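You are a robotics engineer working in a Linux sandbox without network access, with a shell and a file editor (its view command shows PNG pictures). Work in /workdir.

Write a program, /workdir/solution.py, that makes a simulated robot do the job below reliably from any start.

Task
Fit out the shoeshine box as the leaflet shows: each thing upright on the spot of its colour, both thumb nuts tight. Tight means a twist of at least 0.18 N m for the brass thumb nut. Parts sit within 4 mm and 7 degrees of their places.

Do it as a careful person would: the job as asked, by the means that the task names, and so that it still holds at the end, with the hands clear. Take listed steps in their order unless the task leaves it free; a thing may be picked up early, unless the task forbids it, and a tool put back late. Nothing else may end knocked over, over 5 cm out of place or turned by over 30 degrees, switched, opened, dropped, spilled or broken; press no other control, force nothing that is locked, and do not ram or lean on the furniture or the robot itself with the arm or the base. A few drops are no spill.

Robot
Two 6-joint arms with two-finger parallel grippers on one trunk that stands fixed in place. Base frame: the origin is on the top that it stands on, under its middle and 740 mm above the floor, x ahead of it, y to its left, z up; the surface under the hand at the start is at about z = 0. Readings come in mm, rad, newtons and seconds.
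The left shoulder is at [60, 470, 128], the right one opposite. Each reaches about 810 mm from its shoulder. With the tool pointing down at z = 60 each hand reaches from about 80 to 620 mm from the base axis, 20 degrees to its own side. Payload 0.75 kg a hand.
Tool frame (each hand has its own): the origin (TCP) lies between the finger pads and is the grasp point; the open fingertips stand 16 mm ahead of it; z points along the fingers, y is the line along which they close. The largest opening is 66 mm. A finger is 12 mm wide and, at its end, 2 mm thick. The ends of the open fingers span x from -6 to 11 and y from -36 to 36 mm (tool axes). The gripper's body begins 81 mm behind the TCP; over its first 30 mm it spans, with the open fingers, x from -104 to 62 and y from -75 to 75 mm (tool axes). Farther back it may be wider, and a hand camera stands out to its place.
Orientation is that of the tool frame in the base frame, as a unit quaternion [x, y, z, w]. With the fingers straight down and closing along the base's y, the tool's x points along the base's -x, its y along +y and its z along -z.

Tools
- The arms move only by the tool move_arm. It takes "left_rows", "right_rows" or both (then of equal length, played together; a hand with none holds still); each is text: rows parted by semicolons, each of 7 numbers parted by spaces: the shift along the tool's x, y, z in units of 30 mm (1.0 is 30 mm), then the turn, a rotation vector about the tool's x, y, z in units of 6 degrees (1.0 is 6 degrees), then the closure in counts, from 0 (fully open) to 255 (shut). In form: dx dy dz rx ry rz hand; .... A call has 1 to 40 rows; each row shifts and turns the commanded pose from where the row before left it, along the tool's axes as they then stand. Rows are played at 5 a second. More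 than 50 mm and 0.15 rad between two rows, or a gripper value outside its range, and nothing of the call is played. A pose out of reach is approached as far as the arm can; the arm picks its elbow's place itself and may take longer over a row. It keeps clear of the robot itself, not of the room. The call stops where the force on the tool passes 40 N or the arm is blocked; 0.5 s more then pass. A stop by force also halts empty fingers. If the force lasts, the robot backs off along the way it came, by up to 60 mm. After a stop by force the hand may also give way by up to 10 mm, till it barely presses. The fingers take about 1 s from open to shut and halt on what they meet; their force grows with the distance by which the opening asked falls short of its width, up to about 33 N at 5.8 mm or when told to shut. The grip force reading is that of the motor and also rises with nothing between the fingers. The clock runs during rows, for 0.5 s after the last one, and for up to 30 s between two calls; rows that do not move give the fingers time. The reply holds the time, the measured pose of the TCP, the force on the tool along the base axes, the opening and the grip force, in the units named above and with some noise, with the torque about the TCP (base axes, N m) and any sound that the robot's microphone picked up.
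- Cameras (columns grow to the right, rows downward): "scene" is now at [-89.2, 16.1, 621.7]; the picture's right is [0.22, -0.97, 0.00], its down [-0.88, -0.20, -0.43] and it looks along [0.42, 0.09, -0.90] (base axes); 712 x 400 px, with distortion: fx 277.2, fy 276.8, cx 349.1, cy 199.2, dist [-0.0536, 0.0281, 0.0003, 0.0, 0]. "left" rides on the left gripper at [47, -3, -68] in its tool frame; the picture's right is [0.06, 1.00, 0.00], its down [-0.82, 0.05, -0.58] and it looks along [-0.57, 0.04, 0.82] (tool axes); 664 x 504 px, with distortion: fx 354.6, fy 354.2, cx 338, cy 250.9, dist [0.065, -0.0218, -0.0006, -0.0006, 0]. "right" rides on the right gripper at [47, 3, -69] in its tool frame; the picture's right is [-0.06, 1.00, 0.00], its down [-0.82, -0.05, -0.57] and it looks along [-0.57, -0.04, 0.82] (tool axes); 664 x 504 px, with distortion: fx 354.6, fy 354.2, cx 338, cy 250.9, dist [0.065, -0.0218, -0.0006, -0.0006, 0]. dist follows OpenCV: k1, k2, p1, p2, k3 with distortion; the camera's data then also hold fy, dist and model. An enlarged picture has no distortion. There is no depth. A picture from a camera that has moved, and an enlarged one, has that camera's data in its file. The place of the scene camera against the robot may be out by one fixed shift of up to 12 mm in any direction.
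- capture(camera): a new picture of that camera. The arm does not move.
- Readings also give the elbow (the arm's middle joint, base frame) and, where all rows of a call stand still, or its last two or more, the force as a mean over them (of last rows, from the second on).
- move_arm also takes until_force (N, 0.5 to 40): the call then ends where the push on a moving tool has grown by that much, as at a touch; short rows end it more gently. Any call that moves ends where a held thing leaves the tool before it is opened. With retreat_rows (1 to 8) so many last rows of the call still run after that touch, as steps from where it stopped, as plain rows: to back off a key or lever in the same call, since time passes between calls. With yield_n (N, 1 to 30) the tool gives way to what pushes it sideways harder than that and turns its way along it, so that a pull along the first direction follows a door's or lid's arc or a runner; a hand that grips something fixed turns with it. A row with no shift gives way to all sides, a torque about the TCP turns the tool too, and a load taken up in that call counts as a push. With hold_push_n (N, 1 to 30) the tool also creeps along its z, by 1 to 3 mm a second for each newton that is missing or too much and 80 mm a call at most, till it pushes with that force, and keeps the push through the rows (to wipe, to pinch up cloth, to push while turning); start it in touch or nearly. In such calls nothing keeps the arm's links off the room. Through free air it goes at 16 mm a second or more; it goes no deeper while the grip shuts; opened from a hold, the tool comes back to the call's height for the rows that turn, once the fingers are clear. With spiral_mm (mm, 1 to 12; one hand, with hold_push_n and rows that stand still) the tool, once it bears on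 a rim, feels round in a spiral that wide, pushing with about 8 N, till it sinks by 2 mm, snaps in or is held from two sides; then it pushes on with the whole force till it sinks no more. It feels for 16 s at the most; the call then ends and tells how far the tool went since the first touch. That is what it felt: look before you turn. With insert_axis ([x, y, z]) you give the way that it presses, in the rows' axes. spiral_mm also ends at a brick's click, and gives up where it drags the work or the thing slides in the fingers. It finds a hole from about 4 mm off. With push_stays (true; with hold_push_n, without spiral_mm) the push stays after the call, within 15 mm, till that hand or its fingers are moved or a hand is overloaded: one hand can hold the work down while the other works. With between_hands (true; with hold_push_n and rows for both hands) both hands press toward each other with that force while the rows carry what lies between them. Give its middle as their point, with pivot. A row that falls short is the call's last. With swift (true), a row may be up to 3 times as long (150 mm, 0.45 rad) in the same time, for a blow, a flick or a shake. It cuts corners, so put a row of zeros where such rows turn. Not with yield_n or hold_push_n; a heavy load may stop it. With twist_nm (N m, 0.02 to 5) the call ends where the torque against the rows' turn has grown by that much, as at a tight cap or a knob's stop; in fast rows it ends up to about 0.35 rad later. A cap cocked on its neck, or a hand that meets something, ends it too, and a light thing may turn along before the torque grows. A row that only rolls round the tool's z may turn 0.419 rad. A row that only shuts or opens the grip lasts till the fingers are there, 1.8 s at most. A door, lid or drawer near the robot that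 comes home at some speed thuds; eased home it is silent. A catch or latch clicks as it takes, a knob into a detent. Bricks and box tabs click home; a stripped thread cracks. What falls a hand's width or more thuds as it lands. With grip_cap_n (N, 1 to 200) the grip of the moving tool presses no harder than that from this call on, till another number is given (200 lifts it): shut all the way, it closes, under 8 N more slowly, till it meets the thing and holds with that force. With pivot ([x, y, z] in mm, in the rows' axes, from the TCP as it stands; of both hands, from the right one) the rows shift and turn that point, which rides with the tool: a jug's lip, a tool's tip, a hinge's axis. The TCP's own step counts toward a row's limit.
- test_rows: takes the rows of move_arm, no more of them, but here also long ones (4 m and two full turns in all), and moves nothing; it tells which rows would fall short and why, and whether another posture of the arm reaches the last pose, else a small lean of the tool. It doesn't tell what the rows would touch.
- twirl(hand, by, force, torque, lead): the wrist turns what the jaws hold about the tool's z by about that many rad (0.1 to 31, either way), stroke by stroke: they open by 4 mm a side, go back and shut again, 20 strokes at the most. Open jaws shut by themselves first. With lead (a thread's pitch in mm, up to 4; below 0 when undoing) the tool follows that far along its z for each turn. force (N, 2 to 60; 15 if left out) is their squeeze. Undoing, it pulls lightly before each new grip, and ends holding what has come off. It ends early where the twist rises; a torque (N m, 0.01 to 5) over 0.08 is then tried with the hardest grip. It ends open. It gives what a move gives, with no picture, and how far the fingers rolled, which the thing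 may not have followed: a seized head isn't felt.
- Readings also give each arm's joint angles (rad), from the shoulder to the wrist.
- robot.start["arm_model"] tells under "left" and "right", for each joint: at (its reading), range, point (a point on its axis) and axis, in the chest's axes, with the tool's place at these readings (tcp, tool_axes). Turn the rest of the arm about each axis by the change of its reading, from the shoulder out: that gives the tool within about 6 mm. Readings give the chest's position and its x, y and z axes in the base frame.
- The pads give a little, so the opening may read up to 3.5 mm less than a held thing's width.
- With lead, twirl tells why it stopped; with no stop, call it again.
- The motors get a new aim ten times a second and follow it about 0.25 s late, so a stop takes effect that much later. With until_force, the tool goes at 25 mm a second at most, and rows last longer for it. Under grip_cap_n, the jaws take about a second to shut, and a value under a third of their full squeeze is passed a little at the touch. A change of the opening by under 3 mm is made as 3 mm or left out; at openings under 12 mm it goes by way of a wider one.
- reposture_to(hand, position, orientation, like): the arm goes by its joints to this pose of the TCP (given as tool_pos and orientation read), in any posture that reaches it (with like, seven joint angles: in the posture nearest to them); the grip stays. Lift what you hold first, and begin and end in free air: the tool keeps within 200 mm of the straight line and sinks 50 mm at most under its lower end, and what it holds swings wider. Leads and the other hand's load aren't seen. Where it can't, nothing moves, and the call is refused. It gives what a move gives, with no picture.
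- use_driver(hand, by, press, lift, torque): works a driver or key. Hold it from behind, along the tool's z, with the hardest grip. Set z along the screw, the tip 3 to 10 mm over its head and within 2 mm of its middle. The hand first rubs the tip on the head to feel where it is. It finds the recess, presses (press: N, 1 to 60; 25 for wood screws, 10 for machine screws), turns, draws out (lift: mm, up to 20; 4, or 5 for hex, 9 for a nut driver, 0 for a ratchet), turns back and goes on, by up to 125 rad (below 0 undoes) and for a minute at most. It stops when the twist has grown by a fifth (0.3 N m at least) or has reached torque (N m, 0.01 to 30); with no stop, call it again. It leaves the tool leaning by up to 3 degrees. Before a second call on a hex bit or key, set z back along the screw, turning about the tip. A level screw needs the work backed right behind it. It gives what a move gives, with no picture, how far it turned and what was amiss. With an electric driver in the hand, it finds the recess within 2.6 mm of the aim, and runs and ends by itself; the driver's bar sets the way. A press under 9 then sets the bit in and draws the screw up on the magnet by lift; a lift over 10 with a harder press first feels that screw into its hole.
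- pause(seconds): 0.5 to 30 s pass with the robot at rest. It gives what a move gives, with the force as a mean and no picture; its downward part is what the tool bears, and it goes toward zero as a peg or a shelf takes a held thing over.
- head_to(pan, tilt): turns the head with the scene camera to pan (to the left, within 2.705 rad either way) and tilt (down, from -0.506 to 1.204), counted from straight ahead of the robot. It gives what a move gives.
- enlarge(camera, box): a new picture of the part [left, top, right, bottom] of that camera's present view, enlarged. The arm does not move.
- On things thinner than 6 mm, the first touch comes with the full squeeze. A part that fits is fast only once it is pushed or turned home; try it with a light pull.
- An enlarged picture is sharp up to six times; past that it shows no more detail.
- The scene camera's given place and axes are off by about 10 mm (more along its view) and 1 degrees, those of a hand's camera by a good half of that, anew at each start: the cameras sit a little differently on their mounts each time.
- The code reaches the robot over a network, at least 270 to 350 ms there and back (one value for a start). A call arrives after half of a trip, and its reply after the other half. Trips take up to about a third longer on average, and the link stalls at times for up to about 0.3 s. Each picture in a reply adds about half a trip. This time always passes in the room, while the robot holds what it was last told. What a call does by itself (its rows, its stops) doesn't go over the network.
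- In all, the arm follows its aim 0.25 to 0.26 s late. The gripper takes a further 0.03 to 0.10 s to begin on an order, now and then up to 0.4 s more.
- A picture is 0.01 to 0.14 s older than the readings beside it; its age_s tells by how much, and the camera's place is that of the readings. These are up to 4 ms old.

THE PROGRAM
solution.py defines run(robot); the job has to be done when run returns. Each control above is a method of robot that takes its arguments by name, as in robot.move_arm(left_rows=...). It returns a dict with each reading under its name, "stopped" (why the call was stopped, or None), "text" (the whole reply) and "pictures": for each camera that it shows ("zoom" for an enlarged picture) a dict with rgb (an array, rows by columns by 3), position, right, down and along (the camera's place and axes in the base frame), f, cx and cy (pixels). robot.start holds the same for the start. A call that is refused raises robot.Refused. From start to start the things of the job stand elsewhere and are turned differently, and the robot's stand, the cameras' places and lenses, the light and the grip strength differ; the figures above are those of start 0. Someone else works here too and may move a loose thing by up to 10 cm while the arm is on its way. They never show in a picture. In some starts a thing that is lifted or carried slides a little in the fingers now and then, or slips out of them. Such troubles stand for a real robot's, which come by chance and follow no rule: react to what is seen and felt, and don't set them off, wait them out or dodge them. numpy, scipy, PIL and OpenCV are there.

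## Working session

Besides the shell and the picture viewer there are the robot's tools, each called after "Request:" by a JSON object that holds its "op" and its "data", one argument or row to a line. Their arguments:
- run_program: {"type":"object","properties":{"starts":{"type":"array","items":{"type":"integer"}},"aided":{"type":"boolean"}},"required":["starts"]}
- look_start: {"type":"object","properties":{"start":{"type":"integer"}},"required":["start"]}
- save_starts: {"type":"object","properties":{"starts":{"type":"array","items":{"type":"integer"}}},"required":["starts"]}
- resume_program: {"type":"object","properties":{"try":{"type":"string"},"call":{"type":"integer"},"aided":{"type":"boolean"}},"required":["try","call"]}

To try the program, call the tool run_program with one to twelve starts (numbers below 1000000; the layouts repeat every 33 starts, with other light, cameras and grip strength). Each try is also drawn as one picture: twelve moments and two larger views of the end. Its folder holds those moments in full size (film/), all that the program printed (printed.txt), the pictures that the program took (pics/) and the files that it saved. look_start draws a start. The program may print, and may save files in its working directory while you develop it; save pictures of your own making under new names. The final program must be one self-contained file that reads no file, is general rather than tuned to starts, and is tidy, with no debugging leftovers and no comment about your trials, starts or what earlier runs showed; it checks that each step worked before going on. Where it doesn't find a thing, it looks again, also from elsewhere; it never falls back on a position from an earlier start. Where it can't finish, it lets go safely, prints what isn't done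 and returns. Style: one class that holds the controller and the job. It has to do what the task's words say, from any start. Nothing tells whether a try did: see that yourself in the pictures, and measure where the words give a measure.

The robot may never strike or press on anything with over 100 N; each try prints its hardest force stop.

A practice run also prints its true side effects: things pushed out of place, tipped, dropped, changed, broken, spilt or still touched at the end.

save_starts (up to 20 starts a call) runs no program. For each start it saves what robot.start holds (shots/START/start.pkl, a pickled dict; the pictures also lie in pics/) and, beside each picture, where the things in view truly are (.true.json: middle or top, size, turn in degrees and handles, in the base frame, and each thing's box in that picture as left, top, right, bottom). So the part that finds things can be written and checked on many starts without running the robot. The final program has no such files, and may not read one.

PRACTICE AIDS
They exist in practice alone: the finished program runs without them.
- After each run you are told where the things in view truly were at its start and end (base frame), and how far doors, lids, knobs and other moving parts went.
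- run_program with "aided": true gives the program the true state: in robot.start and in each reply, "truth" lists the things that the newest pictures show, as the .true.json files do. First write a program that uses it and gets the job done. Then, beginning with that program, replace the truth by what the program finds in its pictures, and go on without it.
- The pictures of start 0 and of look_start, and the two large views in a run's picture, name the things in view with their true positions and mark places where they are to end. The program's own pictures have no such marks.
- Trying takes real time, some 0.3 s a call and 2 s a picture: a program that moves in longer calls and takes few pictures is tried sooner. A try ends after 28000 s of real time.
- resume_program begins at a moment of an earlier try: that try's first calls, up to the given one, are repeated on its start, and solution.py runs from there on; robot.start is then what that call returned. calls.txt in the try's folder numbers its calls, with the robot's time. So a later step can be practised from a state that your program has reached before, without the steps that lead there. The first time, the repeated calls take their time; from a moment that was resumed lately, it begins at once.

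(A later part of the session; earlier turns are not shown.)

```bash
cd /workdir; ls; wc -l src/*; cat src/build.sh; cat src/p1_geometry.py
```

```text
__pycache__
dev
pics
runs
shots
solution.py
src
start0
tmp
     5 src/build.sh
   119 src/dbg.py
   446 src/p1_geometry.py
   276 src/p2_vision.py
   466 src/p4_control.py
   176 src/p5_plan.py
   331 src/p6_job.py
     4 src/p9_run.py
    25 src/t1.py
    28 src/t2.py
     2 src/t3.py
    39 src/t4.py
    38 src/t5.py
    23 src/t6.py
  1978 total
#!/bin/bash
# build.sh [test.py]: with a test file, a debug build; without, the final program
cd /workdir/src
if [ -n "$1" ]; then cat p[1-8]*.py dbg.py "$@" > ../solution.py; else cat p[1-9]*.py > ../solution.py; fi
python -m pyflakes ../solution.py 2>/dev/null | head; python -m py_compile ../solution.py
"""Fits out the shoeshine box as its leaflet shows.

Every thing has a small solid model whose edges are fitted to the pictures. One Kalman filter
joins these fits into the places of the things and the errors of the arms and cameras. Grasps
and paths are planned over a height map of the table. Lengths are in mm, angles in rad, and a
pose is a 4 x 4 matrix.
"""
import math
from collections import Counter
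from contextlib import suppress
from functools import lru_cache
from itertools import product
from types import SimpleNamespace

import cv2
import numpy as np
from scipy.spatial import ConvexHull
from scipy.spatial.transform import Rotation


# ---------------------------------------------------------------------------- poses

def shift(x=0.0, y=0.0, z=0.0):
    pose = np.eye(4)
    pose[:3, 3] = x, y, z
    return pose


def turn(x=0.0, y=0.0, z=0.0):
    pose = np.eye(4)
    pose[:3, :3] = cv2.Rodrigues(np.array([x, y, z], float))[0]
    return pose


def twist(six):
    """The pose with this shift and rotation vector."""
    pose = turn(*six[3:])
    pose[:3, 3] = six[:3]
    return pose


def untwist(pose):
    return np.r_[pose[:3, 3], Rotation.from_matrix(pose[:3, :3]).as_rotvec()]


def inverse(pose):
    back = np.eye(4)
    back[:3, :3] = pose[:3, :3].T
    back[:3, 3] = -pose[:3, :3].T @ pose[:3, 3]
    return back


def apply(pose, points):
    return np.asarray(points) @ pose[:3, :3].T + pose[:3, 3]


def slerp(start, end, share):
    return start @ twist(share * untwist(inverse(start) @ end))


def yaw_of(pose):
    return math.atan2(pose[1, 0], pose[0, 0])


def tilt_of(pose):
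    return math.acos(np.clip(pose[2, 2], -1, 1))


def level(pose, z):
    """The upright pose at the same place and heading, at height z."""
    return shift(pose[0, 3], pose[1, 3], z) @ turn(z=yaw_of(pose))


# ---------------------------------------------------------------------------- solids

COLOURS = dict(
    table=(150, 147, 137), dark=(95, 58, 40), floor=(150, 118, 80), light=(150, 112, 65),
    brass=(160, 120, 25), blue=(35, 80, 170), white=(195, 197, 210), yellow=(180, 145, 25),
    black=(70, 70, 77), red=(165, 40, 40), green=(45, 115, 55), sole=(38, 68, 62),
    shade=(75, 56, 32), hole=(25, 18, 14), bore=(150, 112, 25), robot=(28, 28, 30),
    rib=(40, 40, 42), paper=(190, 190, 195))
# Against the table, as logarithms: red less green, blue less green, least and most lightness.
TINTS = dict(
    red=(0.95, 0.08, -1.0, -0.3), green=(-0.6, -0.38, -1.0, -0.35), blue=(-0.55, 0.6, -1.0, -0.2),
    yellow=(0.16, -0.85, -0.9, 0.25), black=(-0.04, 0.12, -1.5, -0.6), white=(-0.03, 0.09, -0.1, 0.4),
    dark=(0.27, -0.12, -1.3, -0.45), light=(0.19, -0.27, -1.0, -0.1), sole=(-0.36, 0.02, -1.3, -0.7),
    paper=(-0.025, 0.075, 0.1, 0.4))


def solid(corners, colour, lines=(), rings=(), cone=None):
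    """A convex body, with the lines, rings and round side that a camera may see as edges."""
    corners = np.array(corners, float)
    planes = np.unique(ConvexHull(corners).equations.round(6), axis=0)
    faces = planes[:, :3].copy()
    if cone:
        faces[:, 0], faces[:, 1] = np.hypot(faces[:, 0], faces[:, 1]), 0
    middle = (corners.min(0) + corners.max(0)) / 2
    return SimpleNamespace(
        corners=corners, planes=planes, faces=faces, colour=COLOURS[colour], middle=middle,
        radius=np.linalg.norm(corners - middle, axis=1).max(),
        lines=[(corners[i], corners[j]) for i, j in lines], rings=rings, cone=cone)


def block(xs, ys, zs, colour):
    lines = [(i, i | bit) for i in range(8) for bit in (1, 2, 4) if not i & bit]
    return solid(list(product(xs, ys, zs)), colour, lines)


def cone(low, high, colour, x=0.0, y=0.0, rings=(0, 1), side=True):
    """An upright cone between two circles, each given as (radius, height)."""
    around = np.arange(32) * np.pi / 16
    circles = [(x, y, *low), (x, y, *high)]
    corners = [(x + 1.002 * r * np.cos(a), y + 1.002 * r * np.sin(a), z)
               for r, z in (low, high) for a in around]
    body = solid(corners, colour, rings=[circles[i] for i in rings], cone=circles)
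    body.cone = circles if side else None
    return body


def disc(radius, z, colour, x=0.0, y=0.0):
    return cone((radius, z), (radius, z + 0.05), colour, x, y, rings=(1,), side=False)


def wedge(corners, colour, lines=()):
    """A wedge that rises from its first corner to its third, cut into steps for the height map."""
    body = solid(corners, colour, lines)
    (low, y, foot), (high, _, top) = corners[0], corners[2]
    back = body.corners[:, 0].min()
    body.steps = [np.array(list(product((low + (high - low) * k / 20, back), (-y, y),
                                        [foot + (top - foot) * (k + 1) / 20]))) for k in range(20)]
    return body


def moved(body, pose):
    """A body with straight edges, at another pose."""
    return SimpleNamespace(**dict(
        vars(body), corners=apply(pose, body.corners), planes=body.planes @ inverse(pose),
        faces=body.faces @ pose[:3, :3].T, middle=apply(pose, body.middle),
        lines=[apply(pose, line) for line in body.lines]))


def skin(solids, spacing, facing):
    """Points over those faces of the solids that do not look away from a direction."""
    points = []
    for body in solids:
        hull = ConvexHull(body.corners)
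        for a, b, c in body.corners[hull.simplices[hull.equations[:, :3] @ facing > -0.3]]:
            n = int(max(np.linalg.norm([b - a, c - a, c - b], axis=1)) / spacing * 1.5) + 1
            i, j = np.nonzero(np.add.outer(np.arange(n + 1), np.arange(n + 1)) <= n)
            points.append(a + np.outer(i / n, b - a) + np.outer(j / n, c - a))
    points = np.vstack(points)
    thinned = points[np.unique(np.round(points / spacing), axis=0, return_index=True)[1]]
    return np.vstack([thinned] + [body.corners for body in solids if len(body.corners) < 20])


# ---------------------------------------------------------------------------- the things

FLOOR, RIM, POST_TOP, STUD_TOP, STUD_X, SLOT_X = 12.0, 46.0, 122.0, 147.0, 126.0, 39.0
BAR_TOP = POST_TOP + 12
FINGERTIP, PADS = shift(3.6, 0, 15.8), shift(3.6, 0, 8)
LEANS = (-0.45, -0.22, 0, 0.17, 0.34, 0.51, 0.68)
SPOTS = dict(blue=(-79, 35), white=(0, 35), yellow=(79, 35),
             black=(-79, -35), red=(0, -35), green=(79, -35))
SOLE = [(-84, 0), (-80.2, 11.3), (-67.4, 19.3), (-51.7, 21), (-26.3, 18.4), (0, 18.3),
        (25.7, 27.6), (43.9, 30.3), (61.3, 30.2), (74.8, 25.6), (82.5, 17), (84.8, 8.5),
        (74.4, -8.6), (62.3, -19.4), (42.9, -29.2), (26.2, -30.3), (-24.5, -23.1), (-66, -19.7),
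        (-79.8, -12.1)]


def box_solids():
    solids = [block((-116, 116), (-68, 68), (4, FLOOR), "floor")]
    for s in (-1, 1):
        solids += [block((-124, 124), (68 * s, 76 * s), (4, RIM), "dark"),
                   block((116 * s, 124 * s), (-68, 68), (4, RIM), "dark"),
                   block((116 * s, 135.8 * s), (-19.8, 19.8), (FLOOR, POST_TOP), "dark"),
                   cone((4, POST_TOP), (4, STUD_TOP), "brass", STUD_X * s, rings=(), side=False)]
        for t in (-1, 1):
            solids.append(block((110 * s, 116 * s), (2.9 * t, 6.9 * t), (FLOOR, 42), "dark"))
            solids += [block((x + 2.9 * t, x + 6.9 * t), (62 * s, 68 * s), (FLOOR, 42), "dark")
                       for x in (-SLOT_X, SLOT_X)]
    return solids + [disc(22, FLOOR, colour, *spot) for colour, spot in SPOTS.items()]


def holder_solids():
    return [block((-50, 50), (-45, 45), (0, 12), "dark")] + [
        block((-45, 45), (y + 4.2 * s, y + 8.2 * s), (12, 26), "dark")
        for y in (-35, 0, 35) for s in (-1, 1)]


def divider_solids(upper, lower):
    """A divider from its upper and lower stretches; the walls of an upper notch lie in shade."""
    walls = [x for xs in upper for x in xs][1:-1]
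    return ([block(xs, (-2.5, 2.5), (22, 44), "light") for xs in upper]
            + [block(xs, (-2.5, 2.5), (0, 22), "light") for xs in lower]
            + [solid(block((x - 0.02, x + 0.02), (-2.48, 2.48), (22, 43.98), "shade").corners,
                     "shade") for x in walls])


def bottle_solids(colour):
    return [cone((20, 0), (20, 69.5), colour), cone((20, 69.5), (10, 79), colour, rings=()),
            cone((12.7, 80), (12.7, 94.8), colour)]


def jar_solids(colour):
    return [cone((23, 0), (23, 32), colour, rings=(0,)),
            cone((23, 32), (20.5, 40), colour, rings=(), side=False),
            cone((22.3, 40), (22.3, 55.6), colour)]


def brush_solids():
    return [cone((16, 0), (15, 17), "black", rings=(), side=False),
            cone((17, 17), (17, 27.3), "yellow"),
            cone((17, 27.3), (8, 33), "yellow", rings=(), side=False),
            cone((8, 33), (8, 60), "yellow", rings=()),
            cone((8, 60), (10.2, 75), "yellow", rings=(1,))]


def nut_solids():
    return [cone((9, 0), (9, 5.4), "brass", rings=(), side=False),
            cone((15.15, 5.4), (15, 16), "brass"), disc(4.2, 16, "bore")]


def bar_solids():
    solids = [block((-140, 140), (-15.9, 15.9), (0, 12), "dark")]
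    for s in (-1, 1):
        solids += [disc(4.65, 12, "hole", STUD_X * s),
                   cone((4, 12), (3.4, 23), "light", 35 * s, rings=(), side=False)]
    return solids


def footrest_solids():
    solids = []
    for part in ([16, 17, 18, 0, 1, 2, 3, 4], [4, 5, 15, 16], list(range(5, 16))):
        n = len(part)
        lines = [(i + k, (i + 1) % n + k) for i in range(n) for k in (0, n)
                 if (part[(i + 1) % n] - part[i]) % len(SOLE) == 1]
        solids.append(solid([(*SOLE[i], z) for z in (0, 12) for i in part], "sole", lines))
    return (solids + [disc(4.3, 12, "hole", x) for x in (-35, 35)]
            + [block((-49.9, -43.1), (-17.8, 17.8), (12, 21.6), "rib")]
            + [block((x - 2, x + 2), (-12.1, 20), (12, 13), "rib") for x in (8, 18, 48, 58)])


def leaflet_solids():
    corners = [(x, y, z) for y in (-210, 210) for x, z in ((0, 0), (-193, 0), (-153, 265))]
    return [wedge(corners, "paper", [(0, 3), (2, 5), (0, 2), (3, 5)])]


def rings(*circles, x=0.0, y=0.0):
    """Eight points on each level circle, given as (radius, height)."""
    return [(x + radius * math.cos(a), y + radius * math.sin(a), z)
            for radius, z in circles for a in np.arange(8) * np.pi / 4]


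def on_sheet(*rows):
    """Points on the leaflet, from rows of (height along the sheet, places across it)."""
    return [(-up / 2, y, 0.866 * up) for up, ys in rows for y in ys]


def kind(solids, marks, symmetry=1, width=0.0, tip=0.0, offsets=(0,), seats=(), gates=()):
    """What is known of a sort of thing.

    marks: colours, each with points that show it and points that do not;
    symmetry: how many turns about its upright leave it the same (24 stands for round);
    width, tip, offsets: its width in the grip, the fingertips' height and their places along it;
    seats: its places in the box; gates: heights over the seat where it may catch on the way in.
    """
    return SimpleNamespace(
        solids=solids, width=width, tip=tip, offsets=offsets, seats=seats, gates=gates,
        marks=[(colour, list(inside), list(outside)) for colour, inside, outside in marks],
        grasps=[shift(offset, 0, tip + 5 * abs(math.sin(lean))) @ turn(z=flip) @ turn(y=np.pi - lean)
                @ inverse(FINGERTIP) for offset, lean, flip
                in product(offsets, LEANS, (0,) if symmetry > 1 else (0, np.pi))],
        turns=[turn(z=2 * np.pi * k / symmetry) for k in range(symmetry)], round=symmetry > 2,
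        top=max(body.corners[:, 2].max() for body in solids),
        skin=skin(solids, 5, (0, 0, -1)) if seats else None)


def cell_kind(solids, colour, inside, outside, width, tip):
    return kind(solids, [(colour, rings(*inside), rings(*outside))], 24, width, tip,
                seats=[shift(*SPOTS[colour], FLOOR)], gates=(44,))


def bottle_kind(colour):
    return cell_kind(bottle_solids(colour), colour, [(6, 95), (15, 74)], [(21, 95), (28, 74)], 40, 54)


def jar_kind(colour):
    return cell_kind(jar_solids(colour), colour, [(6, 56), (16, 56)], [(30, 56)], 44.6, 41)


def divider_kind(upper, lower, offsets, seats, gates):
    end = upper[-1][1]
    marks = [("light", product(np.linspace(8 - end, end - 8, 8), [0], (30, 40)),
              product((-end - 10, end + 10), [0], (30, 40)))]
    return kind(divider_solids(upper, lower), marks, 2, 5, 23, offsets, seats, gates)


SHORT_DIVIDER = divider_kind(
    [(-67, 67)], [(-67, -3), (3, 67)], (-42, -33, -24),
    [shift(x, 0, FLOOR) @ turn(z=np.pi / 2) for x in (-SLOT_X, SLOT_X)], (44, 31, 22))
NUT = kind(nut_solids(), [("yellow", rings((10, 16)), rings((22, 16)))], 24, 29.5, 4, (-3.3,),
           [shift(x, 0, BAR_TOP) for x in (-STUD_X, STUD_X)], (13,))
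KINDS = {
    "box": kind(box_solids(), [(colour, rings((10, FLOOR), x=x, y=y), ())
                               for colour, (x, y) in SPOTS.items()]
                + [("dark", product(range(-100, 101, 40), (-72, 72), [RIM]), ())]),
    "leaflet": kind(leaflet_solids(), [(
        "paper", on_sheet((292, (60, 120, 200)), (245, (-135, -35, 80)), (150, (-125, 55)),
                          *[(up, (-201, -25, 15, 201)) for up in (14, 45, 75)]),
        on_sheet((45, (-220, -130, -70, 60, 140, 220)), (210, (-220, -150, -50, 50, 150, 220)),
                 (-10, (-190, 0, 190)), (314, (-190, 0, 190))))]),
    "holder": kind(holder_solids(), [("dark", product((-40, 0, 40), (-42, -18, 18, 42), [16]),
                                      rings((80, 16)))], 2),
    "long divider": divider_kind([(-115, -42.2), (-35.8, 35.8), (42.2, 115)], [(-115, 115)],
                                 (-60, -15, 0, 15, 60), [shift(z=FLOOR)], (30,)),
    "short divider 1": SHORT_DIVIDER,
    "short divider 2": SHORT_DIVIDER,
    "brush": cell_kind(brush_solids(), "yellow", [(4, 75), (3, 52), (12, 30)], [(18, 75), (25, 30)],
                       18, 52),
    "white bottle": bottle_kind("white"),
    "blue bottle": bottle_kind("blue"),
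    "green jar": jar_kind("green"),
    "red jar": jar_kind("red"),
    "black jar": jar_kind("black"),
    "bar": kind(bar_solids(), [("dark", product(range(-132, 133, 24), (-9, 9), [12]),
                                [*product((-150, 150), (-9, 0, 9), [12]),
                                 *product((-120, -40, 40, 120), (-26, 26), [12])])],
                2, 32, 3, (-60, -15, 0, 15, 60), [shift(z=POST_TOP)], (25,)),
    "nut 1": NUT,
    "nut 2": NUT,
    "footrest": kind(footrest_solids(), [("sole", [(0.92 * x, 0.7 * y, 12) for x, y in SOLE],
                                          [(1.1 * x, 1.4 * y, 12) for x, y in SOLE])],
                     1, 43, 4, (-14,), [shift(z=BAR_TOP)], (11,)),
}
IN_HOLDER = {"long divider": shift(0, 35, 12), "short divider 1": shift(0, 0, 12),
             "short divider 2": shift(0, -35, 12)}
STEPS = [name for name in KINDS if KINDS[name].seats]
PLAINEST_FIRST = ("box", "leaflet", "holder", "bar", "footrest", "blue bottle", "green jar",
                  "red jar", "black jar", "brush", "white bottle", "nut 1", "nut 2")


# ---------------------------------------------------------------------------- the robot

HANDS = ("left", "right")
UPPER_ARM, FOREARM, WRIST = 305.9, 300.0, 199.7
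LOWEST = np.array([-2.9, -1.5, 0.28, -1.6, 0.2, -2.95])
HIGHEST = np.array([2.9, 1.38, 2.8, 1.6, 2.14, 2.95])
LEVERS = np.array([600, 600, 450, 250, 250, 250])
CLOSURES = ((0, 5.6, 9.9, 22.1, 34.9, 49.9, 66), (255, 235, 215, 170, 120, 60, 0))
HAND_BODY = [block((-38, 30), (-76, 76), (-110, -81), "robot"),
             block((38, 62), (-14, 14), (-100, -71), "robot"),
             block((-114, -38), (-24, 24), (-140, -92), "robot"),
             block((-40, 32), (-32, 32), (-225, -110), "robot")]
LINK = [block((-33, 33), (-33, 33), (-20, 310), "robot")]
UPPER_ARM_BACK = [(-85, y, 300) for y in (-25, 25)]
FOREARM_UNDERSIDE = [(35, y, z) for y in (-30, 0, 30) for z in range(150, 320, 15)]
ARM_BASE = [cone((108, 0), (108, 16), "robot"), cone((74, 16), (74, 78), "robot"),
            cone((52, 78), (52, 165), "robot"), block((-210, -60), (-55, 55), (0, 70), "robot")]
POLE = [cone((56, 0), (56, 20), "robot"), cone((40, 20), (40, 130), "robot"),
        wedge([(x, y, z) for y in (-32, 32) for x, z in ((25, 130), (-40, 130), (-210, 560))],
              "robot")]


def links(shoulder, joints):
    """The frames of upper arm, forearm and tool; the z of each runs along its link."""
    waist, lift, elbow, roll, pitch, spin = joints
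    upper = shift(*shoulder) @ turn(z=waist) @ turn(y=lift)
    fore = upper @ shift(z=UPPER_ARM) @ turn(y=elbow)
    tool = fore @ shift(z=FOREARM) @ turn(z=roll) @ turn(y=pitch) @ turn(z=spin) @ shift(z=WRIST)
    return upper, fore, tool


def joints_for(shoulder, tool):
    """The joints, elbow up, that give this pose; beyond reach, those of the stretched arm."""
    x, y, z = tool[:3, 3] - WRIST * tool[:3, 2] - shoulder
    out = math.hypot(x, y)
    bend = (out * out + z * z - UPPER_ARM ** 2 - FOREARM ** 2) / (2 * UPPER_ARM * FOREARM)
    elbow = math.acos(max(-1.0, min(1.0, bend)))
    waist = math.atan2(y, x)
    lift = math.atan2(out, z) - math.atan2(FOREARM * math.sin(elbow),
                                           UPPER_ARM + FOREARM * math.cos(elbow))
    rest = (turn(z=waist) @ turn(y=lift + elbow)).T @ tool
    return np.array([waist, lift, elbow, math.atan2(rest[1, 2], rest[0, 2]),
                     math.acos(max(-1.0, min(1.0, rest[2, 2]))),
                     math.atan2(rest[2, 1], -rest[2, 0])])


def joint_errors(errors, joints):
    """How far the joints stand from their readings: offsets, and give under the arm's weight."""
    upper, fore = math.sin(joints[1]), math.sin(joints[1] + joints[2])
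    hand = math.sin(joints[1] + joints[2] + joints[4])
    return errors[:6] + (0, errors[6] * upper + errors[7] * fore, errors[8] * fore, 0,
                         errors[9] * hand, 0)


@lru_cache(maxsize=64)
def finger_solids(opening):
    sections = [((-1.35, 8.6), (-0.1, 1.5), 15.8), ((-19, 18.3), (4.9, 23.5), -33),
                ((-27, 26), (7.2, 27), -55), ((-27, 28), (9.7, 27), -81)]
    return [solid([(x, s * (opening / 2 + y), z) for xs, ys, z in sections
                   for x, y in product(xs, ys)], "robot", [(0, 2), (2, 3), (0, 4), (3, 7)])
            for s in (-1, 1)]


@lru_cache(maxsize=64)
def hand_skin(opening):
    return np.vstack([skin(finger_solids(opening), 3.5, (0, 0, 1)), skin(HAND_BODY, 7, (0, 0, 1))])


# ---------------------------------------------------------------------------- height map

MAP_CORNER, MAP_CELL, MAP_SHAPE = np.array([-260, -860]), 2.0, (860, 540)
MARGINS = (2, 4, 8, 14, 26, 40)
TABLE_CORNER = (-80, -680)


def height_maps(bodies, walls):
    """How high things stand over each cell of the table, grown by each of the margins."""
    heights = np.full(MAP_SHAPE, -50, np.float32)
    parts = [apply(pose, corners) for pose, solids in bodies for body in solids
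             for corners in getattr(body, "steps", [body.corners])]
    for corners in sorted(parts, key=lambda corners: corners[:, 2].max()):
        cells = np.round((corners[:, :2] - MAP_CORNER) / MAP_CELL).astype(np.int32)
        cv2.fillConvexPoly(heights, cv2.convexHull(cells), float(corners[:, 2].max()))
    ahead, left = ((walls - MAP_CORNER) / MAP_CELL).astype(int)
    heights[:, ahead:] = heights[left:] = 1000
    sizes = [2 * int(margin / MAP_CELL) + 1 for margin in MARGINS]
    return [cv2.dilate(heights, cv2.getStructuringElement(cv2.MORPH_ELLIPSE, (size, size)))
            + margin * (0.7 + margin / 100) for size, margin in zip(sizes, MARGINS)]


def clearance(maps, points, floor):
    """The widest margin that all points keep; 0 if they touch a thing or are under floor."""
    if points[:, 2].min() < floor:
        return 0
    cells = ((points[:, :2] - MAP_CORNER) / MAP_CELL + 0.5).astype(int)
    index = np.ravel_multi_index((cells[:, 1], cells[:, 0]), MAP_SHAPE, mode="clip")
    heights = points[:, 2]
    for margin, grown in zip(MARGINS[::-1], maps[::-1]):
        near = heights < grown.take(index)
        if not near.any():
            return margin
        index, heights = index[near], heights[near]
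    return 0
```

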